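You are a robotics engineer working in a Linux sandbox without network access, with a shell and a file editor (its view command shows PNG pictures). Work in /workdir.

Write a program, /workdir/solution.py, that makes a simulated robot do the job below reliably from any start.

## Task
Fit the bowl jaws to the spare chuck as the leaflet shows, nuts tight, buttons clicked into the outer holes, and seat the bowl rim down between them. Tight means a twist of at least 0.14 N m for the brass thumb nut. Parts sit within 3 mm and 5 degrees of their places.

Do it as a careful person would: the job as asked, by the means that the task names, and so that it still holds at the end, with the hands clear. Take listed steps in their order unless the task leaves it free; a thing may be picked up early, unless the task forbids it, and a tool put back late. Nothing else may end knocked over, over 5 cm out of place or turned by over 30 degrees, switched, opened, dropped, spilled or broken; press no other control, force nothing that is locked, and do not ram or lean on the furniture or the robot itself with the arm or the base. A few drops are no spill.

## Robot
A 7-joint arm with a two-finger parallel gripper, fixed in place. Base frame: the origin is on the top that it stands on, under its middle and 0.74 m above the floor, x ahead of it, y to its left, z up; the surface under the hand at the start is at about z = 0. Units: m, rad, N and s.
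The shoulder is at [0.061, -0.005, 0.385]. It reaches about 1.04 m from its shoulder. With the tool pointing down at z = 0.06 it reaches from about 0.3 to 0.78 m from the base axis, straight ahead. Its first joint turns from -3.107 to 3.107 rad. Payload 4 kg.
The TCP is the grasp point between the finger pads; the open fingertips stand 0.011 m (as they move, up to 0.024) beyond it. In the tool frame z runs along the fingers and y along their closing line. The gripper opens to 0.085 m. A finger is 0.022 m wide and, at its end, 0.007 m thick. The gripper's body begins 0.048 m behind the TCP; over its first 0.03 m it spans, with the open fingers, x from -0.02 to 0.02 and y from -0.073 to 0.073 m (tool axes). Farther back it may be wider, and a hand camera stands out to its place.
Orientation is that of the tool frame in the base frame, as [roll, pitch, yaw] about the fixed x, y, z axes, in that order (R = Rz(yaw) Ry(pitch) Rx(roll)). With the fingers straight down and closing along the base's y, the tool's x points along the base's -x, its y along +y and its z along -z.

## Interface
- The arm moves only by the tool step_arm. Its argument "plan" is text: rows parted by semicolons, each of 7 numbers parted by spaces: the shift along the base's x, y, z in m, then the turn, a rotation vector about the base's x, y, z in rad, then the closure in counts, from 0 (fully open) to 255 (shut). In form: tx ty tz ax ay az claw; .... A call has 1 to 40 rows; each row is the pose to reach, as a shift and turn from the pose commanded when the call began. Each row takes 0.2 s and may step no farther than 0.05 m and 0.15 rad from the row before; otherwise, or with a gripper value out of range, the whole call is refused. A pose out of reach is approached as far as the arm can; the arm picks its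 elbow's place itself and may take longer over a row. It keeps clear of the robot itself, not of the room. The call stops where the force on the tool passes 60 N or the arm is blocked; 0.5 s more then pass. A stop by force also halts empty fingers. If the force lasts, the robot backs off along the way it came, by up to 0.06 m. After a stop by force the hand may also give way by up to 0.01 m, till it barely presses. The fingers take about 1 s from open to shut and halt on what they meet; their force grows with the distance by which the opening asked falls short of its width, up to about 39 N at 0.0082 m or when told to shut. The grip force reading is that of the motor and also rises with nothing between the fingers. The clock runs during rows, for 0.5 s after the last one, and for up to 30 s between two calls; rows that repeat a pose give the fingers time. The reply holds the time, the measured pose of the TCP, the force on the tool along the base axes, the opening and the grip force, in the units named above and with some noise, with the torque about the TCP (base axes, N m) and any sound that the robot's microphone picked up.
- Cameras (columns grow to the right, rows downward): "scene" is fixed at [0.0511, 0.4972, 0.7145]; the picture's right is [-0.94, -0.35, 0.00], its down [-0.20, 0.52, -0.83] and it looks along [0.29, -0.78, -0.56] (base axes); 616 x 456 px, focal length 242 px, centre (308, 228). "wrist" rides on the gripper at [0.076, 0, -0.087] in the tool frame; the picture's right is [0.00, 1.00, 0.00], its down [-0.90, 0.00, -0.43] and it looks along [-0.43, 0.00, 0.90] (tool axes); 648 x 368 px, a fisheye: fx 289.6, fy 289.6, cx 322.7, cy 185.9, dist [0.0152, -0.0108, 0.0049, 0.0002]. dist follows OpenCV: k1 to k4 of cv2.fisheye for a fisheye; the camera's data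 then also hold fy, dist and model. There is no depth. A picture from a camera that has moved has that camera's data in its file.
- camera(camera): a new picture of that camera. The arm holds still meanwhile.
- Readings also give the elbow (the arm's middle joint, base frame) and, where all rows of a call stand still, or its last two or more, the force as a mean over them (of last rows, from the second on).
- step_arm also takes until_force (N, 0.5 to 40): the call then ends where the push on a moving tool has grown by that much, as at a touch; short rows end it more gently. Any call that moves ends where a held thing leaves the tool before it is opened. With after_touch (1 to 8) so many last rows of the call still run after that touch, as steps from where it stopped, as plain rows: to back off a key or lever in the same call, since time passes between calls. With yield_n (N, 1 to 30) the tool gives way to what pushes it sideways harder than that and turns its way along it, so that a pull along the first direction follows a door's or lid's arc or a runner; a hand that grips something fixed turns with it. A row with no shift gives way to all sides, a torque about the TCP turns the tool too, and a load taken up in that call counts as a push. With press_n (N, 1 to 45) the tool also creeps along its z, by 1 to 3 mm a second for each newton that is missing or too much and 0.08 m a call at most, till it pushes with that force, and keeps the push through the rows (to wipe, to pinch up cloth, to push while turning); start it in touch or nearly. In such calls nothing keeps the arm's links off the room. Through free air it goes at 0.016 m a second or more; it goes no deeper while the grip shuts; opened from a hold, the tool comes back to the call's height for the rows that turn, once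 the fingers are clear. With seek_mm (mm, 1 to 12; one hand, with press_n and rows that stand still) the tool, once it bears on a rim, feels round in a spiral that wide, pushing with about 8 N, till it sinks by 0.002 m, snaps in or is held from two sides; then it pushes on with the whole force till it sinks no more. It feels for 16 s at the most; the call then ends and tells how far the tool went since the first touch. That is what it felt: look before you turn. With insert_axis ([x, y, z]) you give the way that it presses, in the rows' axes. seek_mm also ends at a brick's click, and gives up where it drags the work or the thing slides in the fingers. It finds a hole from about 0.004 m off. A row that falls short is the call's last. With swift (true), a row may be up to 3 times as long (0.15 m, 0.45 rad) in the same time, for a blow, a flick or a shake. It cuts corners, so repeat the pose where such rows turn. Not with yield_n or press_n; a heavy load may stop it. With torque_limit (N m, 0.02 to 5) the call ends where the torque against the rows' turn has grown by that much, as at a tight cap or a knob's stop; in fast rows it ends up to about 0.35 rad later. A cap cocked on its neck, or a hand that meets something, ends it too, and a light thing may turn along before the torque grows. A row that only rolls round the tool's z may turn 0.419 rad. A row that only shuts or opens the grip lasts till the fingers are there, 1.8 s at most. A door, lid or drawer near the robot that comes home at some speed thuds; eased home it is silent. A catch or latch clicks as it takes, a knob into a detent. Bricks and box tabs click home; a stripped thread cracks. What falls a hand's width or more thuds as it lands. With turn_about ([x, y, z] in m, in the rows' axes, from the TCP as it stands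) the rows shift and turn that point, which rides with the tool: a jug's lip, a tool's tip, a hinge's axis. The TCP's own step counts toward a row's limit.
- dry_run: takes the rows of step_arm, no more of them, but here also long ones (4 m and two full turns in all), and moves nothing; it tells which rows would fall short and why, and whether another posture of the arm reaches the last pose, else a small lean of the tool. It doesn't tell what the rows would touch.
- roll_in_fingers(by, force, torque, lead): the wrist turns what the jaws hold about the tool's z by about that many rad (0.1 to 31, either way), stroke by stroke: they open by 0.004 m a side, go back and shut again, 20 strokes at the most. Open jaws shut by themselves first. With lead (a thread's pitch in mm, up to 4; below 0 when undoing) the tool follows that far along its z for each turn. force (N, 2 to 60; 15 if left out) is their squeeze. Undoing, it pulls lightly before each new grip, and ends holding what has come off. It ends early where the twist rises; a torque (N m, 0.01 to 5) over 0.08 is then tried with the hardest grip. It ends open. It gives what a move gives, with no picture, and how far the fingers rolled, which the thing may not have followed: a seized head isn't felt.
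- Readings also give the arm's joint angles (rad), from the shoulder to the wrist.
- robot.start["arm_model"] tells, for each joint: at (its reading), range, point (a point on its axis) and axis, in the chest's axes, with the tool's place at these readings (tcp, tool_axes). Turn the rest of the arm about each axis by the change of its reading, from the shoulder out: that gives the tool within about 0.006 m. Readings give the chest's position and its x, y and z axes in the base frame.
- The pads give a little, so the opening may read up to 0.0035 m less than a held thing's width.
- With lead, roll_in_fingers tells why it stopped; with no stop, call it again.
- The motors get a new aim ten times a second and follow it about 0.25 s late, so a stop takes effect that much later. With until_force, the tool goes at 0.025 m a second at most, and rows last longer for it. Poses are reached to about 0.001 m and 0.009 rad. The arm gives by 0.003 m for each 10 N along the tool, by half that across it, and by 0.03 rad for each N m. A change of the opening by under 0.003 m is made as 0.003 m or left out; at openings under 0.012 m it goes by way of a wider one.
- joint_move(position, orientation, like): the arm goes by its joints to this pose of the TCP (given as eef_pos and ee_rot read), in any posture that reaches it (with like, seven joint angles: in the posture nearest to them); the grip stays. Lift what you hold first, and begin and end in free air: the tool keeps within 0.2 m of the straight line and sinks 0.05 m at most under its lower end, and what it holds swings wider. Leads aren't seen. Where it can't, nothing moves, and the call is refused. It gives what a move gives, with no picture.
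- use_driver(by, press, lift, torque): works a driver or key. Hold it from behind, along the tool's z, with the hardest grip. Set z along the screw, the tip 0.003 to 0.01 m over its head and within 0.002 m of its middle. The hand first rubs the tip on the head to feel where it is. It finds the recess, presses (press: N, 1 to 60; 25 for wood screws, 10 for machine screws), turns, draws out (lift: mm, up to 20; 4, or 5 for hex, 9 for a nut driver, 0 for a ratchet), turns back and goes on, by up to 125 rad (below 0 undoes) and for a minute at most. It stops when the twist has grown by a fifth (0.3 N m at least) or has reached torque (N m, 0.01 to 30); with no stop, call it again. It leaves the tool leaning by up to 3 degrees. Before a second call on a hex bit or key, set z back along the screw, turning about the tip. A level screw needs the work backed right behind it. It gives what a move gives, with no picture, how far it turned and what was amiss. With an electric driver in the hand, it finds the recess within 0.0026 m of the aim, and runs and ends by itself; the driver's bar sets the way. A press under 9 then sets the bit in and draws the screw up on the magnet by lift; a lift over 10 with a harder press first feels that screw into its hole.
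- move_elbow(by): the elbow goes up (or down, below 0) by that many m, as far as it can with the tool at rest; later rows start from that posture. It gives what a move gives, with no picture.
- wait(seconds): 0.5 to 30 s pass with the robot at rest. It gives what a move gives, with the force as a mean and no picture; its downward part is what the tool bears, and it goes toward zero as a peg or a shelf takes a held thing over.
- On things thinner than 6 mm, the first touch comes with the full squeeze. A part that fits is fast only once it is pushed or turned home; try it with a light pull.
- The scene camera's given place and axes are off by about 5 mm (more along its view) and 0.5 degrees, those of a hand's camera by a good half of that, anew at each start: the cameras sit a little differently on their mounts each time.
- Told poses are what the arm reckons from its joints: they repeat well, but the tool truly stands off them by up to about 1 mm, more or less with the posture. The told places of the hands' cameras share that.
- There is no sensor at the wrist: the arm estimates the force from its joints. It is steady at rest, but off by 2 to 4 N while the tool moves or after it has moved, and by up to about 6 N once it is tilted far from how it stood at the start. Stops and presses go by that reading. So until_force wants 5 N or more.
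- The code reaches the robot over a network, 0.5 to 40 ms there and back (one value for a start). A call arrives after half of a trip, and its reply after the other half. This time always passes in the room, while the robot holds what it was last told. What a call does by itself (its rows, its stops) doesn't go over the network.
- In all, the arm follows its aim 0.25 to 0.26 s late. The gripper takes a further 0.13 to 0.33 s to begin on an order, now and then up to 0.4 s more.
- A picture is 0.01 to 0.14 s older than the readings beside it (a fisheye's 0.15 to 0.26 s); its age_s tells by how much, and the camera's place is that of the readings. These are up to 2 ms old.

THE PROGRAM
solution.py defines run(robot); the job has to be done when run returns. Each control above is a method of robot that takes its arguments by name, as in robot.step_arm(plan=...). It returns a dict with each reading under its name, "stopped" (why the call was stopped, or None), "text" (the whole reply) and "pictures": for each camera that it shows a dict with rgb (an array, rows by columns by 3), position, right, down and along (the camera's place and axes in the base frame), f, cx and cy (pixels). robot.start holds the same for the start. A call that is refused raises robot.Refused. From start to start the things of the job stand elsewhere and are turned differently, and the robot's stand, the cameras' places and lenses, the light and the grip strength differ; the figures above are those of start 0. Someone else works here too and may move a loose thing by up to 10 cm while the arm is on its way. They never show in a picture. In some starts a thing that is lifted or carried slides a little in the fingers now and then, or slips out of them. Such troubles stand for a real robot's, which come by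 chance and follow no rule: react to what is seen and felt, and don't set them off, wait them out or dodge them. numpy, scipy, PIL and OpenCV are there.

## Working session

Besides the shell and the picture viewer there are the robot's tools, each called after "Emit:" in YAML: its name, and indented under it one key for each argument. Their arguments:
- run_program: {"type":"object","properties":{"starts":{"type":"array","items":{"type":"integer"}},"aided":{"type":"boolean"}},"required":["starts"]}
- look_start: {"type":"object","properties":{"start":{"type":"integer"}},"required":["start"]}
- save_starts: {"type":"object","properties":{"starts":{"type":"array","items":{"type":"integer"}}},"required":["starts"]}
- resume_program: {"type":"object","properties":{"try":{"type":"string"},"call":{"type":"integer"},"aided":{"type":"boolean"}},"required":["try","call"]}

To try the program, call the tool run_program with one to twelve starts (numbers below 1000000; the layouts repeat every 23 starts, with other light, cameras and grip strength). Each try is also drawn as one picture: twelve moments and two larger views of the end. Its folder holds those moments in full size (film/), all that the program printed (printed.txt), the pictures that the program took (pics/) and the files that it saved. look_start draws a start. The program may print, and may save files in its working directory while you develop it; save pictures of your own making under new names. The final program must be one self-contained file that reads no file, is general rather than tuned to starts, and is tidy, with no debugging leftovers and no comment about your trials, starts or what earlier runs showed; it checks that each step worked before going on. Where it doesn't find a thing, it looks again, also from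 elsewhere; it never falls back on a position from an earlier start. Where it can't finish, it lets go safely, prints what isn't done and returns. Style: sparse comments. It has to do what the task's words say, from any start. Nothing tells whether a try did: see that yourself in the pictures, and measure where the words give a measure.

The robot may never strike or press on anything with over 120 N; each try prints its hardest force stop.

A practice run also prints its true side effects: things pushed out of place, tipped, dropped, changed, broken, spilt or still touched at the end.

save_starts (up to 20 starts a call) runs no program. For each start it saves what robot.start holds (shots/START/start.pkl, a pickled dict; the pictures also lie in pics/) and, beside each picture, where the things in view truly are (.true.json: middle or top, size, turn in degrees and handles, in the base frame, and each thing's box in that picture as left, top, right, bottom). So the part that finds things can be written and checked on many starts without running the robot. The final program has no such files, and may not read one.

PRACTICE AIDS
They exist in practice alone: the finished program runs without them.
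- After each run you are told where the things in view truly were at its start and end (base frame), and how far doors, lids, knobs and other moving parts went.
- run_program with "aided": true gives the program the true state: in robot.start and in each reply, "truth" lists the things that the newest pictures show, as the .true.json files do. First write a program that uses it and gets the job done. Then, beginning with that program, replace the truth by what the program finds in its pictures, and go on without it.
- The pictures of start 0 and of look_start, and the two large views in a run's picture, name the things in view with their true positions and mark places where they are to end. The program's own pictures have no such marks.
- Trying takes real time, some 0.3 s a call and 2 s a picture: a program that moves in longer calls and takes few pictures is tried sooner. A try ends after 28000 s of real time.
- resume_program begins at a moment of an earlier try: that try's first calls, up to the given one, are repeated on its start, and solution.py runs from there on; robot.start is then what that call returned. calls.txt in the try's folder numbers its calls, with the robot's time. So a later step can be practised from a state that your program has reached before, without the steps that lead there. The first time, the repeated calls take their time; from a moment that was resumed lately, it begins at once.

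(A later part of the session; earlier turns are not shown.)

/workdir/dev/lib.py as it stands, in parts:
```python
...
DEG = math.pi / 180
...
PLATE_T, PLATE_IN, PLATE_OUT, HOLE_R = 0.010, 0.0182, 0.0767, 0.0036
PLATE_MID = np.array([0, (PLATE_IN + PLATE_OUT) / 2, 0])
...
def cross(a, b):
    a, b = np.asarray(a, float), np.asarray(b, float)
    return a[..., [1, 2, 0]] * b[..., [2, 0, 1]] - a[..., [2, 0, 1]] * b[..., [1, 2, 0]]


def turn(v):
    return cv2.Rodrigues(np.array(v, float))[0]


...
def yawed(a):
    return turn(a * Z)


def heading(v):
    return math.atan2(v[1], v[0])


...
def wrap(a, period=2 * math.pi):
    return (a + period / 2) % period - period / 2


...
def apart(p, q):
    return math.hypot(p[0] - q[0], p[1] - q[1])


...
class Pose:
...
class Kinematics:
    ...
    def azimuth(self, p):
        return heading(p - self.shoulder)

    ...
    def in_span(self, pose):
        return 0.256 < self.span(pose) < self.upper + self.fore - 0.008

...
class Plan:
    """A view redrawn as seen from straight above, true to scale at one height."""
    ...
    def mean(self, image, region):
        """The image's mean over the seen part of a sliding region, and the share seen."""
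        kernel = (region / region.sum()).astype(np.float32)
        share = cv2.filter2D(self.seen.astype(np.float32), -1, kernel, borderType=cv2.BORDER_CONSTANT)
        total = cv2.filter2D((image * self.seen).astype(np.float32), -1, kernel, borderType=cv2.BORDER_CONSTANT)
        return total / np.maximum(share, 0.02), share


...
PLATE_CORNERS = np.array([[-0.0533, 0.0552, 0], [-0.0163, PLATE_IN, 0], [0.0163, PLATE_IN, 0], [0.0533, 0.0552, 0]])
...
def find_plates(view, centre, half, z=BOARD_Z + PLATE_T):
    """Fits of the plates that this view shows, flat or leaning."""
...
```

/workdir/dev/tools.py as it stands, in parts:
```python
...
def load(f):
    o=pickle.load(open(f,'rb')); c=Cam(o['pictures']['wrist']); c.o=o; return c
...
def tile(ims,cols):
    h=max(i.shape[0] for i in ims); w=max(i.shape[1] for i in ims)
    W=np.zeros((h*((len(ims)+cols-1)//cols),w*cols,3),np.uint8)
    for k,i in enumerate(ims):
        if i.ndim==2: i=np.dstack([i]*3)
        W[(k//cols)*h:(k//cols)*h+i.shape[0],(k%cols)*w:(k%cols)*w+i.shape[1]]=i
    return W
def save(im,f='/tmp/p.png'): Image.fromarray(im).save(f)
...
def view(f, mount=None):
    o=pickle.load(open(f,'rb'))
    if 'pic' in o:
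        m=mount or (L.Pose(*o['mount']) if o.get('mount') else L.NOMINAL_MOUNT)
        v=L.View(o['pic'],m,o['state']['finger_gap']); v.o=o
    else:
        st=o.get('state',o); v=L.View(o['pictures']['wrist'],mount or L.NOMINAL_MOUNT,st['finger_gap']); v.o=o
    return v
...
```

Emit:
run_program:
  starts: [35,36,37,38,39,40,41,42,43,44,45]
  aided: true

```text
start 35: the program ran to its end; ended at 57 s after 34 calls; force stops 0; side effects: none; picture: runs/017_start35/film.png
truly, at the start (base frame, m): spare chuck middle [0.545, -0.068, 0.051], turned 130.0 degrees; jaw plate middle [0.807, -0.347, 0.019], turned 147.0 degrees; jaw plate middle [0.655, -0.189, 0.023], turned 135.0 degrees; jaw plate middle [0.683, -0.315, 0.023], turned -145.0 degrees; jaw plate middle [0.584, -0.26, 0.023], turned 135.0 degrees; turned bowl middle [0.285, 0.068, 0.046], turned 125.0 degrees; brass thumb nut middle [0.824, -0.244, 0.025], turned 135.0 degrees; rubber button middle [0.459, 0.098, 0.022], turned 125.0 degrees; rubber button middle [0.43, 0.139, 0.022], turned 125.0 degrees; brass thumb nut middle [0.781, -0.202, 0.025], turned 135.0 degrees; rubber button middle [0.402, 0.18, 0.022], turned 125.0 degrees; rubber button middle [0.373, 0.221, 0.022], turned 125.0 degrees; brass thumb nut middle [0.739, -0.159, 0.025], turned 135.0 degrees; rubber button middle [0.418, 0.07, 0.022], turned 125.0 degrees; rubber button middle [0.389, 0.111, 0.022], turned 125.0 degrees; brass thumb nut middle [0.696, -0.117, 0.025], turned 135.0 degrees
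truly, at the end (base frame, m): spare chuck middle [0.545, -0.068, 0.051], turned 130.0 degrees; jaw plate middle [0.807, -0.347, 0.019], turned 147.0 degrees; jaw plate middle [0.655, -0.189, 0.023], turned 135.0 degrees; jaw plate middle [0.683, -0.315, 0.023], turned -145.0 degrees; jaw plate middle [0.584, -0.26, 0.023], turned 135.0 degrees; turned bowl middle [0.285, 0.068, 0.046], turned 125.0 degrees; brass thumb nut middle [0.824, -0.244, 0.025], turned 135.0 degrees; rubber button middle [0.459, 0.098, 0.022], turned 125.0 degrees; brass thumb nut middle [0.781, -0.202, 0.025], turned 135.0 degrees; brass thumb nut middle [0.739, -0.159, 0.025], turned 135.0 degrees; brass thumb nut middle [0.696, -0.117, 0.025], turned 135.0 degrees; jaw board middle [0.689, -0.251, 0.013], turned 135.0 degrees; bowl jaws leaflet middle [0.392, -0.348, 0.133], turned 137.0 degrees
[21] cal 0.93

start 36: the program ran to its end; ended at 52 s after 28 calls; force stops 0; side effects: none; picture: runs/017_start36/film.png
truly, at the start (base frame, m): spare chuck middle [0.531, -0.125, 0.051], turned -117.0 degrees; jaw plate middle [0.751, -0.356, 0.023], turned 135.0 degrees; jaw plate middle [0.655, -0.26, 0.023], turned 135.0 degrees; jaw plate middle [0.702, -0.477, 0.023], turned -160.0 degrees; jaw plate middle [0.584, -0.331, 0.023], turned 135.0 degrees; turned bowl middle [0.302, -0.033, 0.046], turned 141.0 degrees; brass thumb nut middle [0.824, -0.315, 0.025], turned 135.0 degrees; rubber button middle [0.461, 0.045, 0.022], turned 141.0 degrees; rubber button middle [0.422, 0.076, 0.022], turned 141.0 degrees; brass thumb nut middle [0.781, -0.272, 0.025], turned 135.0 degrees; rubber button middle [0.383, 0.107, 0.022], turned 141.0 degrees; rubber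 button middle [0.344, 0.139, 0.022], turned 141.0 degrees; brass thumb nut middle [0.739, -0.23, 0.025], turned 135.0 degrees; rubber button middle [0.43, 0.006, 0.022], turned 141.0 degrees; rubber button middle [0.391, 0.037, 0.022], turned 141.0 degrees; brass thumb nut middle [0.721, -0.192, 0.025], turned -3.0 degrees
truly, at the end (base frame, m): spare chuck middle [0.531, -0.125, 0.051], turned -117.0 degrees; jaw plate middle [0.751, -0.356, 0.023], turned 135.0 degrees; jaw plate middle [0.655, -0.26, 0.023], turned 135.0 degrees; jaw plate middle [0.702, -0.477, 0.023], turned -160.0 degrees; jaw plate middle [0.584, -0.331, 0.023], turned 135.0 degrees; turned bowl middle [0.302, -0.033, 0.046], turned 141.0 degrees; brass thumb nut middle [0.824, -0.315, 0.025], turned 135.0 degrees; brass thumb nut middle [0.781, -0.272, 0.025], turned 135.0 degrees; brass thumb nut middle [0.739, -0.23, 0.025], turned 135.0 degrees; brass thumb nut middle [0.721, -0.192, 0.025], turned -3.0 degrees; jaw board middle [0.689, -0.322, 0.013], turned 135.0 degrees; bowl jaws leaflet middle [0.28, -0.307, 0.133], turned 134.0 degrees
[21] cal 0.95

start 37: the program ran to its end; ended at 51 s after 28 calls; force stops 0; side effects: none; picture: runs/017_start37/film.png
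truly, at the start (base frame, m): spare chuck middle [0.526, -0.068, 0.051], turned 119.0 degrees; jaw plate middle [0.776, -0.312, 0.023], turned 115.0 degrees; jaw plate middle [0.655, -0.189, 0.023], turned 135.0 degrees; jaw plate middle [0.666, -0.396, 0.023], turned 81.0 degrees; jaw plate middle [0.58, -0.243, 0.023], turned -56.0 degrees; turned bowl middle [0.301, 0.053, 0.046], turned 135.0 degrees; brass thumb nut middle [0.824, -0.244, 0.025], turned 135.0 degrees; rubber button middle [0.467, 0.113, 0.022], turned 135.0 degrees; rubber button middle [0.431, 0.148, 0.022], turned 135.0 degrees; brass thumb nut middle [0.781, -0.202, 0.025], turned 135.0 degrees; rubber button middle [0.396, 0.184, 0.022], turned 135.0 degrees; rubber button middle [0.361, 0.219, 0.022], turned 135.0 degrees; brass thumb nut middle [0.716, -0.156, 0.025], turned 177.0 degrees; rubber button middle [0.431, 0.078, 0.022], turned 135.0 degrees; rubber button middle [0.396, 0.113, 0.022], turned 135.0 degrees; brass thumb nut middle [0.696, -0.117, 0.025], turned 135.0 degrees
truly, at the end (base frame, m): spare chuck middle [0.526, -0.068, 0.051], turned 119.0 degrees; jaw plate middle [0.776, -0.312, 0.023], turned 115.0 degrees; jaw plate middle [0.655, -0.189, 0.023], turned 135.0 degrees; jaw plate middle [0.666, -0.396, 0.023], turned 81.0 degrees; jaw plate middle [0.58, -0.243, 0.023], turned -56.0 degrees; turned bowl middle [0.301, 0.053, 0.046], turned 135.0 degrees; brass thumb nut middle [0.824, -0.244, 0.025], turned 135.0 degrees; rubber button middle [0.467, 0.113, 0.022], turned 135.0 degrees; rubber button middle [0.431, 0.148, 0.022], turned 135.0 degrees; brass thumb nut middle [0.781, -0.202, 0.025], turned 135.0 degrees; rubber button middle [0.396, 0.184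, 0.022], turned 135.0 degrees; rubber button middle [0.361, 0.219, 0.022], turned 135.0 degrees; brass thumb nut middle [0.716, -0.156, 0.025], turned 177.0 degrees; rubber button middle [0.431, 0.078, 0.022], turned 135.0 degrees; rubber button middle [0.396, 0.113, 0.022], turned 135.0 degrees; brass thumb nut middle [0.696, -0.117, 0.025], turned 135.0 degrees
[21] cal 0.93

start 38: the program ran to its end; ended at 59 s after 34 calls; force stops 0; side effects: none; picture: runs/017_start38/film.png
truly, at the start (base frame, m): spare chuck middle [0.515, -0.098, 0.051], turned 132.0 degrees; jaw plate middle [0.751, -0.285, 0.023], turned 135.0 degrees; jaw plate middle [0.655, -0.189, 0.023], turned 135.0 degrees; jaw plate middle [0.699, -0.445, 0.02], turned -177.0 degrees; jaw plate middle [0.584, -0.26, 0.023], turned 135.0 degrees; turned bowl middle [0.283, 0.049, 0.046], turned 131.0 degrees; brass thumb nut middle [0.81, -0.234, 0.025], turned -2.0 degrees; rubber button middle [0.453, 0.098, 0.022], turned 131.0 degrees; rubber button middle [0.42, 0.135, 0.022], turned 131.0 degrees; brass thumb nut middle [0.781, -0.202, 0.025], turned 135.0 degrees; rubber button middle [0.387, 0.173, 0.022], turned 131.0 degrees; rubber button middle [0.354, 0.211, 0.022], turned 131.0 degrees; brass thumb nut middle [0.759, -0.163, 0.025], turned 76.0 degrees; rubber button middle [0.415, 0.065, 0.022], turned 131.0 degrees; rubber button middle [0.382, 0.102, 0.022], turned 131.0 degrees; brass thumb nut middle [0.696, -0.117, 0.025], turned 135.0 degrees
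truly, at the end (base frame, m): spare chuck middle [0.515, -0.098, 0.051], turned 132.0 degrees; jaw plate middle [0.751, -0.285, 0.023], turned 135.0 degrees; jaw plate middle [0.655, -0.189, 0.023], turned 135.0 degrees; jaw plate middle [0.699, -0.445, 0.02], turned -177.0 degrees; jaw plate middle [0.584, -0.26, 0.023], turned 135.0 degrees; turned bowl middle [0.283, 0.049, 0.046], turned 131.0 degrees; brass thumb nut middle [0.81, -0.234, 0.025], turned -2.0 degrees; rubber button middle [0.453, 0.098, 0.022], turned 131.0 degrees; rubber button middle [0.42, 0.135, 0.022], turned 131.0 degrees; brass thumb nut middle [0.781, -0.202, 0.025], turned 135.0 degrees; rubber button middle [0.387, 0.173, 0.022], turned 131.0 degrees; rubber button middle [0.354, 0.211, 0.022], turned 131.0 degrees; brass thumb nut middle [0.759, -0.163, 0.025], turned 76.0 degrees; rubber button middle [0.415, 0.065, 0.022], turned 131.0 degrees; rubber button middle [0.382, 0.102, 0.022], turned 131.0 degrees; brass thumb nut middle [0.696, -0.117, 0.025], turned 135.0 degrees
[21] cal 0.93

start 39: the program ran to its end; ended at 59 s after 34 calls; force stops 0; side effects: none; picture: runs/017_start39/film.png
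truly, at the start (base frame, m): spare chuck middle [0.473, -0.048, 0.051], turned 155.0 degrees; jaw plate middle [0.717, -0.25, 0.023], turned 136.0 degrees; jaw plate middle [0.62, -0.155, 0.023], turned 136.0 degrees; jaw plate middle [0.63, -0.383, 0.021], turned 85.0 degrees; jaw plate middle [0.55, -0.226, 0.023], turned 136.0 degrees; turned bowl middle [0.262, 0.094, 0.046], turned 132.0 degrees; brass thumb nut middle [0.801, -0.219, 0.025], turned 135.0 degrees; rubber button middle [0.431, 0.146, 0.022], turned 132.0 degrees; rubber button middle [0.397, 0.183, 0.022], turned 132.0 degrees; brass thumb nut middle [0.747, -0.166, 0.025], turned 136.0 degrees; rubber button middle [0.364, 0.22, 0.022], turned 132.0 degrees; rubber button middle [0.33, 0.257, 0.022], turned 132.0 degrees; brass thumb nut middle [0.685, -0.131, 0.025], turned 79.0 degrees; rubber button middle [0.393, 0.112, 0.022], turned 132.0 degrees; rubber button middle [0.36, 0.149, 0.022], turned 132.0 degrees; brass thumb nut middle [0.661, -0.082, 0.025], turned 136.0 degrees
truly, at the end (base frame, m): spare chuck middle [0.473, -0.048, 0.051], turned 155.0 degrees; jaw plate middle [0.717, -0.25, 0.023], turned 136.0 degrees; jaw plate middle [0.62, -0.155, 0.023], turned 136.0 degrees; jaw plate middle [0.63, -0.383, 0.021], turned 85.0 degrees; jaw plate middle [0.55, -0.226, 0.023], turned 136.0 degrees; turned bowl middle [0.262, 0.094, 0.046], turned 132.0 degrees; brass thumb nut middle [0.801, -0.219, 0.025], turned 135.0 degrees; rubber button middle [0.431, 0.146, 0.022], turned 132.0 degrees; rubber button middle [0.397, 0.183, 0.022], turned 132.0 degrees; brass thumb nut middle [0.747, -0.166, 0.025], turned 136.0 degrees; rubber button middle [0.364, 0.22, 0.022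], turned 132.0 degrees; rubber button middle [0.33, 0.257, 0.022], turned 132.0 degrees; brass thumb nut middle [0.685, -0.131, 0.025], turned 79.0 degrees; rubber button middle [0.393, 0.112, 0.022], turned 132.0 degrees; rubber button middle [0.36, 0.149, 0.022], turned 132.0 degrees; brass thumb nut middle [0.661, -0.082, 0.025], turned 136.0 degrees
[21] cal 0.93

start 40: the program ran to its end; ended at 63 s after 40 calls; force stops 0; side effects: none; picture: runs/017_start40/film.png
truly, at the start (base frame, m): spare chuck middle [0.544, -0.037, 0.051], turned 138.0 degrees; jaw plate middle [0.781, -0.348, 0.022], turned -138.0 degrees; jaw plate middle [0.66, -0.178, 0.023], turned 134.0 degrees; jaw plate middle [0.637, -0.385, 0.018], turned -7.0 degrees; jaw plate middle [0.588, -0.248, 0.023], turned 134.0 degrees; turned bowl middle [0.29, 0.058, 0.046], turned 132.0 degrees; brass thumb nut middle [0.805, -0.232, 0.025], turned -101.0 degrees; rubber button middle [0.459, 0.109, 0.022], turned 132.0 degrees; rubber button middle [0.425, 0.146, 0.022], turned 132.0 degrees; brass thumb nut middle [0.786, -0.193, 0.025], turned 134.0 degrees; rubber button middle [0.392, 0.183, 0.022], turned 132.0 degrees; rubber button middle [0.359, 0.22, 0.022], turned 132.0 degrees; brass thumb nut middle [0.745, -0.149, 0.025], turned 134.0 degrees; rubber button middle [0.422, 0.075, 0.022], turned 132.0 degrees; rubber button middle [0.388, 0.113, 0.022], turned 132.0 degrees; brass thumb nut middle [0.703, -0.106, 0.025], turned 134.0 degrees
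truly, at the end (base frame, m): spare chuck middle [0.544, -0.037, 0.051], turned 138.0 degrees; jaw plate middle [0.781, -0.348, 0.022], turned -138.0 degrees; jaw plate middle [0.66, -0.178, 0.023], turned 134.0 degrees; jaw plate middle [0.637, -0.385, 0.018], turned -7.0 degrees; jaw plate middle [0.588, -0.248, 0.023], turned 134.0 degrees; turned bowl middle [0.29, 0.058, 0.046], turned 132.0 degrees; brass thumb nut middle [0.805, -0.232, 0.025], turned -101.0 degrees; rubber button middle [0.459, 0.109, 0.022], turned 132.0 degrees; rubber button middle [0.425, 0.146, 0.022], turned 132.0 degrees; brass thumb nut middle [0.786, -0.193, 0.025], turned 134.0 degrees; rubber button middle [0.392, 0.183, 0.022], turned 132.0 degrees; rubber button middle [0.359, 0.22, 0.022], turned 132.0 degrees; brass thumb nut middle [0.745, -0.149, 0.025], turned 134.0 degrees; rubber button middle [0.422, 0.075, 0.022], turned 132.0 degrees; rubber button middle [0.388, 0.113, 0.022], turned 132.0 degrees; brass thumb nut middle [0.703, -0.106, 0.025], turned 134.0 degrees
[21] cal 0.93

start 41: the program ran to its end; ended at 51 s after 28 calls; force stops 0; side effects: none; picture: runs/017_start41/film.png
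truly, at the start (base frame, m): spare chuck middle [0.539, -0.046, 0.051], turned 125.0 degrees; jaw plate middle [0.751, -0.285, 0.023], turned 135.0 degrees; jaw plate middle [0.655, -0.189, 0.023], turned 135.0 degrees; jaw plate middle [0.711, -0.401, 0.023], turned -66.0 degrees; jaw plate middle [0.584, -0.26, 0.023], turned 135.0 degrees; turned bowl middle [0.295, 0.04, 0.046], turned 137.0 degrees; brass thumb nut middle [0.825, -0.226, 0.025], turned -26.0 degrees; rubber button middle [0.459, 0.107, 0.022], turned 137.0 degrees; rubber button middle [0.422, 0.141, 0.022], turned 137.0 degrees; brass thumb nut middle [0.793, -0.196, 0.025], turned 159.0 degrees; rubber button middle [0.385, 0.175, 0.022], turned 137.0 degrees; rubber button middle [0.348, 0.209, 0.022], turned 137.0 degrees; brass thumb nut middle [0.739, -0.159, 0.025], turned 135.0 degrees; rubber button middle [0.425, 0.07, 0.022], turned 137.0 degrees; rubber button middle [0.388, 0.104, 0.022], turned 137.0 degrees; brass thumb nut middle [0.696, -0.117, 0.025], turned 135.0 degrees
truly, at the end (base frame, m): spare chuck middle [0.539, -0.046, 0.051], turned 125.0 degrees; jaw plate middle [0.751, -0.285, 0.023], turned 135.0 degrees; jaw plate middle [0.655, -0.189, 0.023], turned 135.0 degrees; jaw plate middle [0.711, -0.401, 0.023], turned -66.0 degrees; jaw plate middle [0.584, -0.26, 0.023], turned 135.0 degrees; turned bowl middle [0.295, 0.04, 0.046], turned 137.0 degrees; brass thumb nut middle [0.825, -0.226, 0.025], turned -26.0 degrees; rubber button middle [0.459, 0.107, 0.022], turned 137.0 degrees; rubber button middle [0.422, 0.141, 0.022], turned 137.0 degrees; brass thumb nut middle [0.793, -0.196, 0.025], turned 159.0 degrees; rubber button middle [0.385, 0.175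, 0.022], turned 137.0 degrees; rubber button middle [0.348, 0.209, 0.022], turned 137.0 degrees; brass thumb nut middle [0.739, -0.159, 0.025], turned 135.0 degrees; rubber button middle [0.425, 0.07, 0.022], turned 137.0 degrees; rubber button middle [0.388, 0.104, 0.022], turned 137.0 degrees; brass thumb nut middle [0.696, -0.117, 0.025], turned 135.0 degrees
[21] cal 0.93

start 42: the program ran to its end; ended at 56 s after 34 calls; force stops 0; side effects: none; picture: runs/017_start42/film.png
truly, at the start (base frame, m): spare chuck middle [0.48, 0.002, 0.051], turned 138.0 degrees; jaw plate middle [0.698, -0.248, 0.023], turned 133.0 degrees; jaw plate middle [0.606, -0.148, 0.023], turned 133.0 degrees; jaw plate middle [0.646, -0.396, 0.021], turned 111.0 degrees; jaw plate middle [0.532, -0.216, 0.023], turned 133.0 degrees; turned bowl middle [0.254, 0.084, 0.046], turned 132.0 degrees; brass thumb nut middle [0.772, -0.209, 0.025], turned 133.0 degrees; rubber button middle [0.423, 0.135, 0.022], turned 132.0 degrees; rubber button middle [0.39, 0.172, 0.022], turned 132.0 degrees; brass thumb nut middle [0.731, -0.165, 0.025], turned 133.0 degrees; rubber button middle [0.356, 0.209, 0.022], turned 132.0 degrees; rubber button middle [0.323, 0.247, 0.022], turned 132.0 degrees; brass thumb nut middle [0.69, -0.121, 0.025], turned 133.0 degrees; rubber button middle [0.386, 0.102, 0.022], turned 132.0 degrees; rubber button middle [0.352, 0.139, 0.022], turned 132.0 degrees; brass thumb nut middle [0.65, -0.077, 0.025], turned 133.0 degrees
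truly, at the end (base frame, m): spare chuck middle [0.48, 0.002, 0.051], turned 138.0 degrees; jaw plate middle [0.698, -0.248, 0.023], turned 133.0 degrees; jaw plate middle [0.606, -0.148, 0.023], turned 133.0 degrees; jaw plate middle [0.646, -0.396, 0.021], turned 111.0 degrees; jaw plate middle [0.532, -0.216, 0.023], turned 133.0 degrees; turned bowl middle [0.254, 0.084, 0.046], turned 132.0 degrees; brass thumb nut middle [0.772, -0.209, 0.025], turned 133.0 degrees; rubber button middle [0.423, 0.135, 0.022], turned 132.0 degrees; rubber button middle [0.39, 0.172, 0.022], turned 132.0 degrees; brass thumb nut middle [0.731, -0.165, 0.025], turned 133.0 degrees; rubber button middle [0.356, 0.209, 0.022], turned 132.0 degrees; rubber button middle [0.323, 0.247, 0.022], turned 132.0 degrees; brass thumb nut middle [0.69, -0.121, 0.025], turned 133.0 degrees; rubber button middle [0.386, 0.102, 0.022], turned 132.0 degrees; rubber button middle [0.352, 0.139, 0.022], turned 132.0 degrees; brass thumb nut middle [0.65, -0.077, 0.025], turned 133.0 degrees
[21] cal 0.92

start 43: the program ran to its end; ended at 69 s after 40 calls; force stops 0; side effects: none; picture: runs/017_start43/film.png
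truly, at the start (base frame, m): spare chuck middle [0.507, -0.071, 0.051], turned 154.0 degrees; jaw plate middle [0.797, -0.364, 0.016], turned 44.0 degrees; jaw plate middle [0.643, -0.172, 0.023], turned -58.0 degrees; jaw plate middle [0.633, -0.459, 0.016], turned -144.0 degrees; jaw plate middle [0.573, -0.262, 0.023], turned 131.0 degrees; turned bowl middle [0.265, 0.018, 0.046], turned 135.0 degrees; brass thumb nut middle [0.813, -0.262, 0.025], turned 131.0 degrees; rubber button middle [0.431, 0.078, 0.022], turned 135.0 degrees; rubber button middle [0.396, 0.113, 0.022], turned 135.0 degrees; brass thumb nut middle [0.774, -0.217, 0.025], turned 131.0 degrees; rubber button middle [0.361, 0.148, 0.022], turned 135.0 degrees; rubber button middle [0.325, 0.184, 0.022], turned 135.0 degrees; brass thumb nut middle [0.734, -0.172, 0.025], turned 131.0 degrees; rubber button middle [0.396, 0.042, 0.022], turned 135.0 degrees; rubber button middle [0.361, 0.078, 0.022], turned 135.0 degrees; brass thumb nut middle [0.701, -0.139, 0.025], turned -22.0 degrees
truly, at the end (base frame, m): spare chuck middle [0.507, -0.071, 0.051], turned 154.0 degrees; jaw plate middle [0.797, -0.364, 0.016], turned 44.0 degrees; jaw plate middle [0.643, -0.172, 0.023], turned -58.0 degrees; jaw plate middle [0.633, -0.459, 0.016], turned -144.0 degrees; jaw plate middle [0.573, -0.262, 0.023], turned 131.0 degrees; turned bowl middle [0.265, 0.018, 0.046], turned 135.0 degrees; rubber button middle [0.396, 0.113, 0.022], turned 135.0 degrees; rubber button middle [0.361, 0.148, 0.022], turned 135.0 degrees; rubber button middle [0.325, 0.184, 0.022], turned 135.0 degrees; brass thumb nut middle [0.734, -0.172, 0.025], turned 131.0 degrees; rubber button middle [0.396,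 0.042, 0.022], turned 135.0 degrees; rubber button middle [0.361, 0.078, 0.022], turned 135.0 degrees; brass thumb nut middle [0.701, -0.139, 0.025], turned -22.0 degrees; rubber button middle [0.325, 0.113, 0.022], turned 135.0 degrees; rubber button middle [0.29, 0.148, 0.022], turned 135.0 degrees; jaw board middle [0.679, -0.26, 0.013], turned 131.0 degrees
[21] cal 0.94

start 44: the program ran to its end; ended at 57 s after 28 calls; force stops 0; side effects: none; picture: runs/017_start44/film.png
truly, at the start (base frame, m): spare chuck middle [0.477, -0.167, 0.051], turned -142.0 degrees; jaw plate middle [0.711, -0.384, 0.023], turned 138.0 degrees; jaw plate middle [0.609, -0.294, 0.023], turned 138.0 degrees; jaw plate middle [0.613, -0.475, 0.023], turned -92.0 degrees; jaw plate middle [0.543, -0.368, 0.023], turned 138.0 degrees; turned bowl middle [0.26, -0.06, 0.046], turned 134.0 degrees; brass thumb nut middle [0.781, -0.338, 0.025], turned 138.0 degrees; rubber button middle [0.427, -0.004, 0.022], turned 134.0 degrees; rubber button middle [0.392, 0.032, 0.022], turned 134.0 degrees; brass thumb nut middle [0.736, -0.298, 0.025], turned 138.0 degrees; rubber button middle [0.358, 0.069, 0.022], turned 134.0 degrees; rubber button middle [0.323, 0.105, 0.022], turned 134.0 degrees; brass thumb nut middle [0.691, -0.259, 0.025], turned 138.0 degrees; rubber button middle [0.391, -0.038, 0.022], turned 134.0 degrees; rubber button middle [0.356, -0.002, 0.022], turned 134.0 degrees; brass thumb nut middle [0.646, -0.219, 0.025], turned 138.0 degrees
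truly, at the end (base frame, m): spare chuck middle [0.477, -0.167, 0.051], turned -142.0 degrees; jaw plate middle [0.711, -0.384, 0.023], turned 138.0 degrees; jaw plate middle [0.609, -0.294, 0.023], turned 138.0 degrees; jaw plate middle [0.613, -0.475, 0.023], turned -92.0 degrees; jaw plate middle [0.543, -0.368, 0.023], turned 138.0 degrees; turned bowl middle [0.26, -0.06, 0.046], turned 134.0 degrees; brass thumb nut middle [0.781, -0.338, 0.025], turned 138.0 degrees; rubber button middle [0.427, -0.004, 0.022], turned 134.0 degrees; brass thumb nut middle [0.736, -0.298, 0.025], turned 138.0 degrees; brass thumb nut middle [0.691, -0.259, 0.025], turned 138.0 degrees; brass thumb nut middle [0.646, -0.219, 0.025], turned 138.0 degrees; jaw board middle [0.647, -0.353, 0.013], turned 138.0 degrees; bowl jaws leaflet middle [0.276, -0.373, 0.133], turned 138.0 degrees
[21] cal 0.93

start 45: the program ran to its end; ended at 58 s after 34 calls; force stops 0; side effects: none; picture: runs/017_start45/film.png
truly, at the start (base frame, m): spare chuck middle [0.518, -0.06, 0.051], turned 144.0 degrees; jaw plate middle [0.764, -0.332, 0.023], turned 126.0 degrees; jaw plate middle [0.659, -0.177, 0.023], turned 136.0 degrees; jaw plate middle [0.701, -0.429, 0.021], turned 167.0 degrees; jaw plate middle [0.589, -0.248, 0.023], turned 136.0 degrees; turned bowl middle [0.301, 0.053, 0.046], turned 135.0 degrees; brass thumb nut middle [0.828, -0.23, 0.025], turned 136.0 degrees; rubber button middle [0.467, 0.113, 0.022], turned 135.0 degrees; rubber button middle [0.431, 0.148, 0.022], turned 135.0 degrees; brass thumb nut middle [0.76, -0.187, 0.025], turned 27.0 degrees; rubber button middle [0.396, 0.184, 0.022], turned 135.0 degrees; rubber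 button middle [0.361, 0.219, 0.022], turned 135.0 degrees; brass thumb nut middle [0.742, -0.146, 0.025], turned 136.0 degrees; rubber button middle [0.431, 0.078, 0.022], turned 135.0 degrees; rubber button middle [0.396, 0.113, 0.022], turned 135.0 degrees; brass thumb nut middle [0.699, -0.104, 0.025], turned 136.0 degrees
truly, at the end (base frame, m): spare chuck middle [0.518, -0.06, 0.051], turned 144.0 degrees; jaw plate middle [0.764, -0.332, 0.023], turned 126.0 degrees; jaw plate middle [0.659, -0.177, 0.023], turned 136.0 degrees; jaw plate middle [0.701, -0.429, 0.021], turned 167.0 degrees; jaw plate middle [0.589, -0.248, 0.023], turned 136.0 degrees; turned bowl middle [0.301, 0.053, 0.046], turned 135.0 degrees; brass thumb nut middle [0.828, -0.23, 0.025], turned 136.0 degrees; rubber button middle [0.467, 0.113, 0.022], turned 135.0 degrees; rubber button middle [0.431, 0.148, 0.022], turned 135.0 degrees; brass thumb nut middle [0.76, -0.187, 0.025], turned 27.0 degrees; rubber button middle [0.396, 0.184, 0.022], turned 135.0 degrees; rubber button middle [0.361, 0.219, 0.022], turned 135.0 degrees; brass thumb nut middle [0.742, -0.146, 0.025], turned 136.0 degrees; rubber button middle [0.431, 0.078, 0.022], turned 135.0 degrees; rubber button middle [0.396, 0.113, 0.022], turned 135.0 degrees; brass thumb nut middle [0.699, -0.104, 0.025], turned 136.0 degrees
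[21] cal 0.92
```

```bash
cd /workdir/dev; cat > survey.py <<'EOF'
from tools import *
def rundir(s): return glob.glob('/workdir/runs/01[67]_start%d'%s)[0]
def things(s): return json.load(open(rundir(s)+'/things.json'))
def views(s):
    fs=sorted(glob.glob(rundir(s)+'/v*.pkl')); m=L.Pose(*pickle.load(open(fs[-1],'rb'))['mount'])
    return [view(f,m) for f in fs]
STARTS=range(23,46)
EOF
python3 -c "
from survey import *
out={}
for s in STARTS:
    T=things(s); vs=views(s)
    g={t['name']:t for t in T}
    ch=np.array(g['spare chuck']['centre'])
    jb=g.get('jaw board'); lf=g.get('bowl jaws leaflet'); bb=g.get('button board')
    R=L.yawed(jb['yaw']*L.DEG)
    rel=lambda t: None if t is None else (np.round((np.array(t['centre'])-ch)@R,3)[:2].tolist(),t['yaw']-jb['yaw'])
    print(s%23,'jb',rel(jb),'bb',rel(bb),'leaf',rel(lf),lf and lf['size'])
    for t in T:
        if 'plate' in t['name']:
            best=None
            for v in vs[-7:]:
                for f in L.find_plates(v,t['centre'],0.1):
                    if L.apart(f.pose(L.PLATE_MID),t['centre'])<0.02 and (best is None or f.match*f.count>best.match*best.count): best=f
            if best is None: print('   MISSED',t); continue
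            out.setdefault(s,[]).append((best.pose.p,best.pose.R,t['tilt']))
    out['jb',s]=jb; out['lf',s]=lf; out['bb',s]=bb; out['chuck',s]=ch
pickle.dump(out,open('plates.pkl','wb'))
"
```

```text
0 jb ([-0.266, -0.001], 0.0) bb ([0.223, 0.017], -4.0) leaf ([-0.017, 0.279], -2.0) [0.42, 0.193, 0.265]Traceback (most recent call last):
  File "<string>", line 9, in <module>
    R=L.yawed(jb['yaw']*L.DEG)
              ~~^^^^^^^
TypeError: 'NoneType' object is not subscriptable
```

```bash
cd /workdir/dev; cat > /tmp/s1.py <<'EOF'
from survey import *
out={}
for s in STARTS:
    T=things(s); vs=views(s)
    g={t['name']:t for t in T}
    ch=np.array(g['spare chuck']['centre'])
    jb=g.get('jaw board'); lf=g.get('bowl jaws leaflet'); bb=g.get('button board')
    y0=(jb or bb or lf or {'yaw':135})['yaw']
    R=L.yawed(y0*L.DEG)
    rel=lambda t: None if t is None else (np.round((np.array(t['centre'])-ch)@R,3)[:2].tolist(),t['yaw']-y0)
    print(s%23,'jb',rel(jb),'bb',rel(bb),'leaf',rel(lf),lf and lf['size'])
    for t in T:
        if 'plate' in t['name']:
            best=None
            for v in vs[-7:]:
                for f in L.find_plates(v,t['centre'],0.1):
                    if L.apart(f.pose(L.PLATE_MID),t['centre'])<0.02 and (best is None or f.match*f.count>best.match*best.count): best=f
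            if best is None: print('   MISSED',t); continue
            out.setdefault(s,[]).append((best.pose.p,best.pose.R,t['tilt']))
    out['jb',s]=jb; out['lf',s]=lf; out['bb',s]=bb; out['chuck',s]=ch
pickle.dump(out,open('plates.pkl','wb'))
EOF
PYTHONPATH=. python3 /tmp/s1.py; python3 -c "
from survey import *
ims=[]
for s in STARTS:
    T=things(s); vs=views(s)
    P=[t['centre'] for t in T if 'plate' in t['name'] or 'nut' in t['name']]
    mid=np.mean(P,0); 
    v=vs[-1] if s!=28 else vs[-5]
    n=sum(1 for t in T if 'plate' in t['name'] and t['foot_top_z'][0]<0.017)
    v=vs[-1-2*n]
    pl=L.Plan(v,mid,0.23,0.00145,0.02)
    im=(np.clip(np.exp(pl.log),0,1)**(1/2.2)*255).astype(np.uint8)[::-1].copy()
    cv2.putText(im,str(s%23),(5,20),0,0.7,(255,0,0),2)
    ims.append(im)
save(tile(ims,6))
"
```

```text
Traceback (most recent call last):
  File "/tmp/s1.py", line 1, in <module>
    from survey import *
  File "/workdir/dev/survey.py", line 1, in <module>
    from tools import *
  File "/workdir/dev/tools.py", line 3, in <module>
    from base import *
  File "/workdir/dev/base.py", line 3, in <module>
    import cv2
ModuleNotFoundError: No module named 'cv2'
```

View /tmp/p.png

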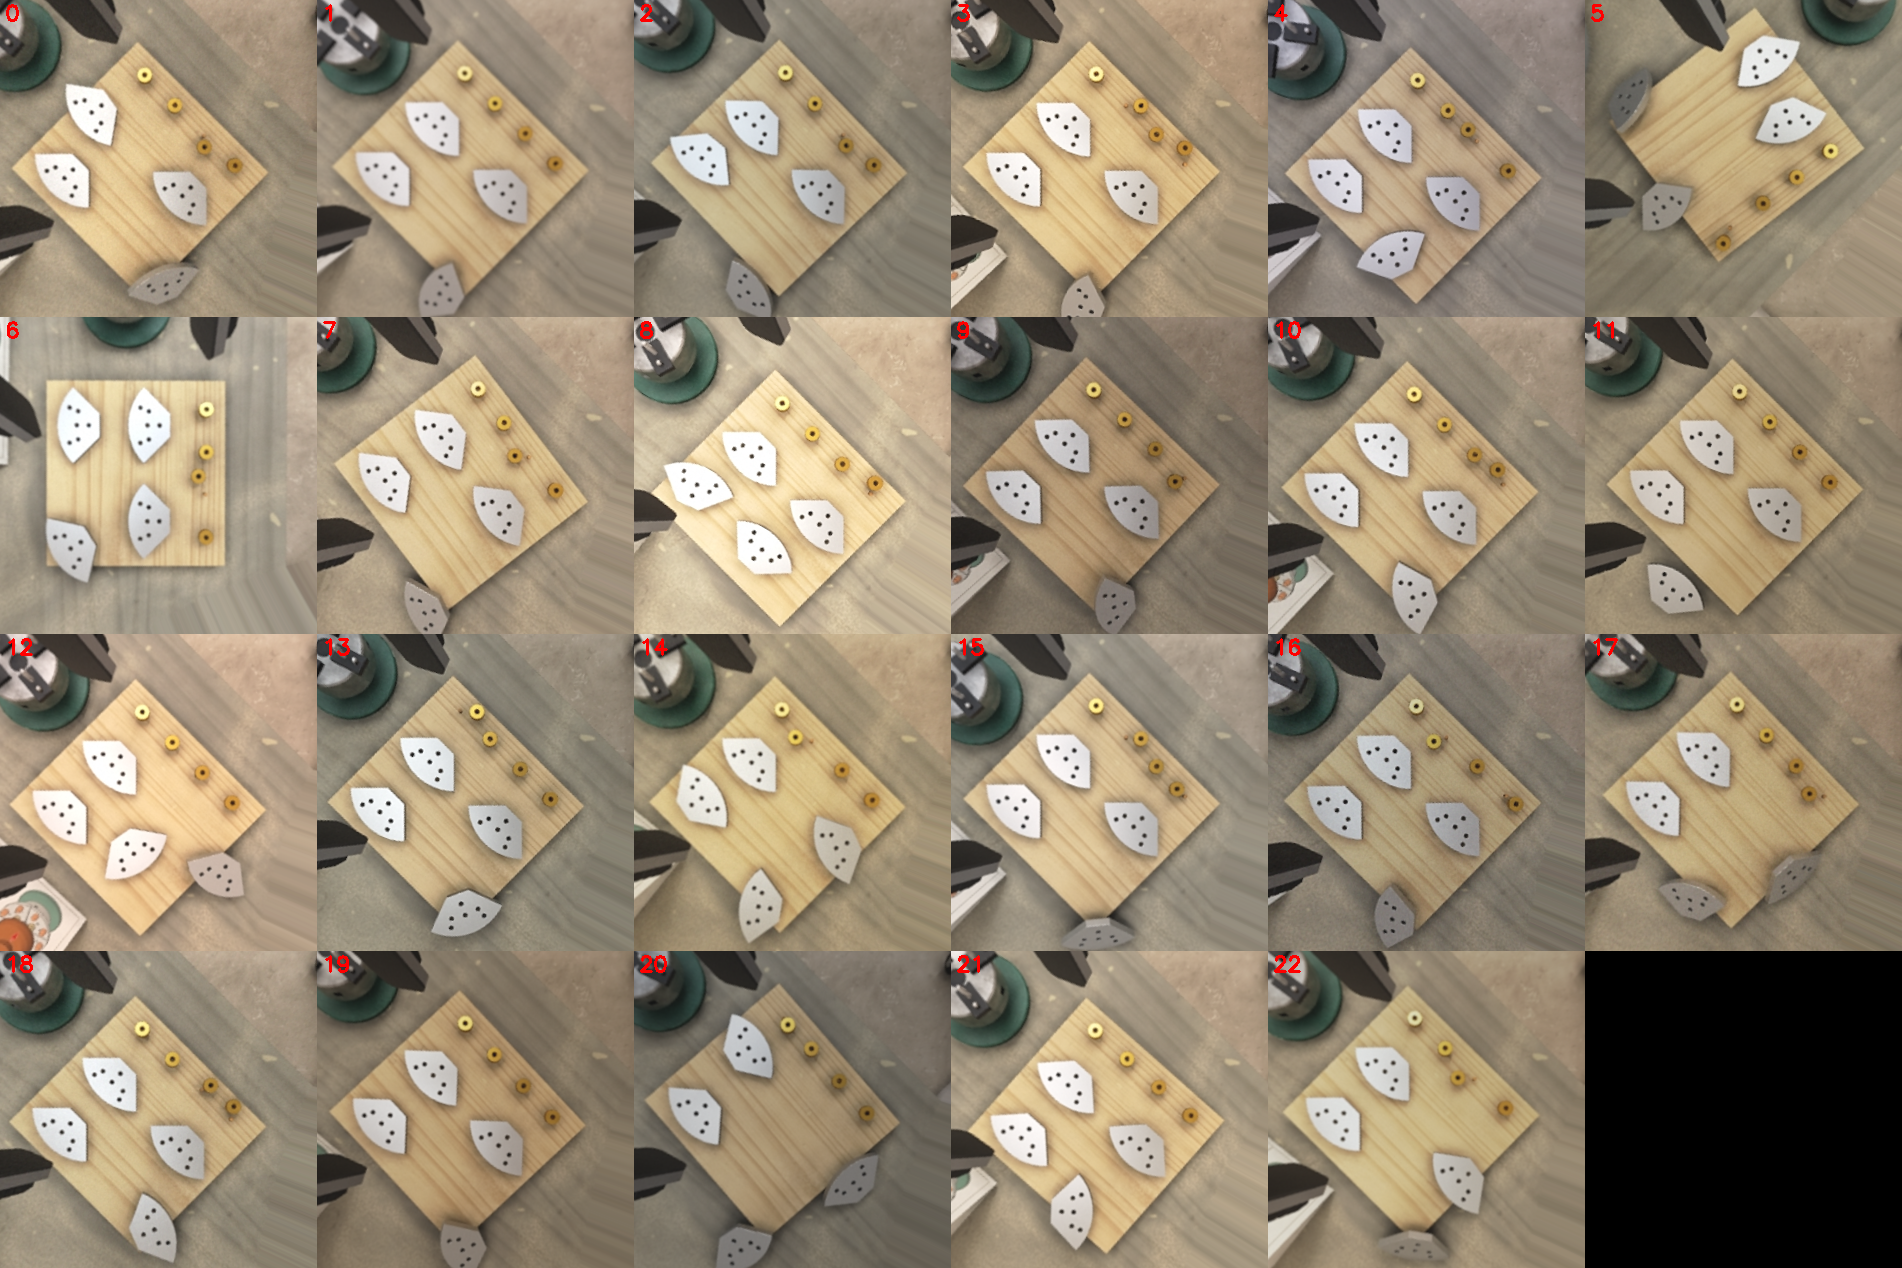

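```bash
cd /workdir/dev; cp /tmp/s1.py s1.py; python3 s1.py
```

```text
0 jb ([-0.266, -0.001], 0.0) bb ([0.223, 0.017], -4.0) leaf ([-0.017, 0.279], -2.0) [0.42, 0.193, 0.265]
1 jb None bb None leaf None None
2 jb None bb None leaf None None
3 jb None bb None leaf None None
4 jb None bb None leaf None None
5 jb ([-0.258, -0.06], 0.0) bb ([0.224, 0.023], -1.0) leaf None None
6 jb None bb None leaf None None
7 jb None bb ([0.204, 0.003], 0.0) leaf None None
8 jb None bb None leaf None None
9 jb None bb None leaf None None
10 jb None bb None leaf None None
11 jb None bb None leaf None None
12 jb ([-0.231, 0.028], 0.0) bb ([0.27, 0.028], -10.0) leaf ([-0.09, 0.306], 2.0) [0.42, 0.193, 0.265]
13 jb ([-0.251, 0.028], 0.0) bb ([0.233, 0.037], 6.0) leaf ([0.049, 0.306], -1.0) [0.42, 0.193, 0.265]
14 jb None bb None leaf None None
15 jb None bb None leaf None None
16 jb None bb None leaf None None
17 jb None bb None leaf None None
18 jb None bb None leaf None None
19 jb None bb None leaf None None
20 jb ([-0.255, -0.006], 0.0) bb None leaf None None
21 jb ([-0.251, 0.024], 0.0) bb None leaf ([0.012, 0.288], 0.0) [0.42, 0.193, 0.265]
22 jb None bb None leaf None None
```

```bash
cd /workdir/dev; cat > s2.py <<'EOF'
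from survey import *
from lib import *
D=pickle.load(open('plates.pkl','rb'))
kin=Kinematics(pickle.load(open('../shots/0/start.pkl','rb')))
for s in STARTS:
    for p,R,tilt in D[s]:
        P=Pose(p,R); m=P(PLATE_MID); az=kin.azimuth(m); loc=yawed(az).T
        ok=[]
        for a in range(-55,56,5):
            t=P(PLATE_MID-0.005*Z); z=R@turn(a*DEG*Y)@(-Z)
            pose=Pose(t-z*0.016,np.c_[cross(R[:,1],z),R[:,1],z])
            if kin.in_span(pose): ok.append(a)
        low=P(np.vstack([PLATE_CORNERS,[0,PLATE_OUT,0]])-PLATE_T*Z)[:,2]*1000
        best=min(ok,key=abs) if ok else None
        if best!=0 or tilt>2:
            print(s%23,'r %.2f'%apart(m,kin.shoulder),'tilt',tilt,'n(rad,tan)',(loc@R[:,2])[:2].round(2),'y hd %d'%(wrap(heading(R[:,1])-az)/DEG),'low',low.round(0),'lean',best, 'tool tilt %d'%(math.acos((R@turn(best*DEG*Y))[2,2])/DEG) if ok else '')
EOF
python3 s2.py
```

```text
0 r 0.75 tilt 0 n(rad,tan) [0.01 0.03] y hd -112 low [17. 16. 16. 17. 17.] lean 5 tool tilt 5
0 r 0.79 tilt 29 n(rad,tan) [ 0.48 -0.1 ] y hd 126 low [35. 10.  0.  4. 28.] lean -55 tool tilt 41
1 r 0.68 tilt 15 n(rad,tan) [-0.05 -0.25] y hd -173 low [ 0. 12. 20. 27. 12.] lean 0 tool tilt 14
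2 r 0.78 tilt 0 n(rad,tan) [-0. -0.] y hd -109 low [16. 16. 16. 16. 16.] lean 10 tool tilt 10
2 r 0.77 tilt 17 n(rad,tan) [-0.02 -0.28] y hd 68 low [15.  3. -0.  7. 17.] lean -10 tool tilt 16
3 r 0.71 tilt 15 n(rad,tan) [-0.05 -0.24] y hd -165 low [ 1. 13. 20. 24. 10.] lean 0 tool tilt 14
4 r 0.75 tilt 0 n(rad,tan) [ 0.01 -0.  ] y hd -112 low [17. 17. 18. 18. 18.] lean 5 tool tilt 4
5 r 0.29 tilt 17 n(rad,tan) [-0.   -0.28] y hd 3 low [31. 20. 11.  1. 17.] lean 0 tool tilt 16
5 r 0.14 tilt 29 n(rad,tan) [-0.45  0.16] y hd 25 low [ 2.  0. 10. 35. 26.] lean -35 tool tilt 57
6 r 0.73 tilt 0 n(rad,tan) [0.   0.01] y hd -111 low [16. 16. 16. 16. 16.] lean 5 tool tilt 4
6 r 0.74 tilt 0 n(rad,tan) [0.   0.01] y hd -70 low [17. 17. 17. 17. 17.] lean 5 tool tilt 4
7 r 0.74 tilt 0 n(rad,tan) [-0.01 -0.  ] y hd -119 low [17. 17. 17. 17. 17.] lean 5 tool tilt 5
7 r 0.72 tilt 19 n(rad,tan) [-0.08 -0.32] y hd -121 low [ 3. 18. 21. 13.  1.] lean 0 tool tilt 19
8 r 0.75 tilt 0 n(rad,tan) [0.02 0.02] y hd -100 low [17. 17. 17. 18. 18.] lean 10 tool tilt 9
9 r 0.79 tilt 0 n(rad,tan) [-0.01 -0.01] y hd -109 low [17. 17. 16. 16. 16.] lean 15 tool tilt 15
9 r 0.84 tilt 23 n(rad,tan) [ 0.39 -0.07] y hd -134 low [ 0.  3. 14. 35. 22.] lean None 
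11 r 0.75 tilt 0 n(rad,tan) [0.   0.01] y hd -112 low [17. 17. 16. 17. 17.] lean 5 tool tilt 5
12 r 0.83 tilt 15 n(rad,tan) [ 0.24 -0.09] y hd -99 low [ 1. 12. 20. 27. 13.] lean 35 tool tilt 20
13 r 0.78 tilt 0 n(rad,tan) [-0.02  0.01] y hd -107 low [18. 17. 17. 16. 17.] lean 10 tool tilt 10
13 r 0.80 tilt 0 n(rad,tan) [-0.  0.] y hd -33 low [17. 17. 17. 18. 18.] lean 35 tool tilt 34
14 r 0.78 tilt 0 n(rad,tan) [-0.02  0.  ] y hd -130 low [17. 17. 16. 15. 16.] lean 15 tool tilt 15
15 r 0.75 tilt 0 n(rad,tan) [-0.01 -0.01] y hd -112 low [17. 17. 17. 16. 16.] lean 5 tool tilt 5
15 r 0.78 tilt 30 n(rad,tan) [ 0.38 -0.35] y hd -55 low [ 7. 29. 32. 17.  1.] lean 50 tool tilt 51
16 r 0.69 tilt 20 n(rad,tan) [-0.07 -0.34] y hd -154 low [ 1. 19. 28. 29. 11.] lean 0 tool tilt 20
17 r 0.80 tilt 37 n(rad,tan) [ 0.57 -0.2 ] y hd -24 low [12. 35. 37. 16.  1.] lean None 
17 r 0.69 tilt 24 n(rad,tan) [-0.1  -0.39] y hd 121 low [ 2.  1. 10. 31. 23.] lean 0 tool tilt 23
18 r 0.75 tilt 0 n(rad,tan) [0.   0.02] y hd -112 low [17. 16. 16. 16. 17.] lean 5 tool tilt 5
18 r 0.76 tilt 0 n(rad,tan) [0.   0.01] y hd 55 low [19. 19. 19. 19. 19.] lean -10 tool tilt 10
19 r 0.71 tilt 20 n(rad,tan) [ 0.33 -0.08] y hd -122 low [ 1.  8. 19. 35. 20.] lean 20 tool tilt 6
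20 r 0.82 tilt 21 n(rad,tan) [ 0.33 -0.15] y hd 160 low [12. -0.  1. 15. 21.] lean None 
20 r 0.73 tilt 12 n(rad,tan) [-0.03 -0.2 ] y hd -15 low [21. 14.  8. -0. 10.] lean 5 tool tilt 16
21 r 0.76 tilt 0 n(rad,tan) [-0.01 -0.  ] y hd -100 low [17. 16. 16. 16. 16.] lean 5 tool tilt 5
21 r 0.73 tilt 0 n(rad,tan) [-0.01  0.01] y hd 38 low [17. 17. 18. 18. 18.] lean -5 tool tilt 5
22 r 0.78 tilt 0 n(rad,tan) [-0.01 -0.  ] y hd -118 low [18. 18. 18. 17. 17.] lean 15 tool tilt 15
22 r 0.77 tilt 34 n(rad,tan) [ 0.29 -0.48] y hd -73 low [ 7. 31. 35. 19.  1.] lean 35 tool tilt 42
```

```bash
cd /workdir/dev; python3 -c "
from survey import *
ims=[]
for s,i in ((23,9),(28,-1),(28,-2),(35,-4),(36,-2),(29,-2),(44,1),(42,-4),(28,-6)):
    ims.append(views(s)[i].rgb)
save(tile(ims,3))
import glob
fs=sorted(glob.glob('../runs/012_start0/film/*.png')); print(fs, Image.open(fs[0]).size)
"
```

```text
['../runs/012_start0/film/00_110s.png', '../runs/012_start0/film/01_119s.png', '../runs/012_start0/film/02_119s.png', '../runs/012_start0/film/03_127s.png', '../runs/012_start0/film/04_136s.png', '../runs/012_start0/film/05_136s.png', '../runs/012_start0/film/06_203s.png', '../runs/012_start0/film/07_203s.png', '../runs/012_start0/film/08_276s.png', '../runs/012_start0/film/09_315s.png', '../runs/012_start0/film/10_315s.png', '../runs/012_start0/film/11_315s.png'] (640, 400)
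```

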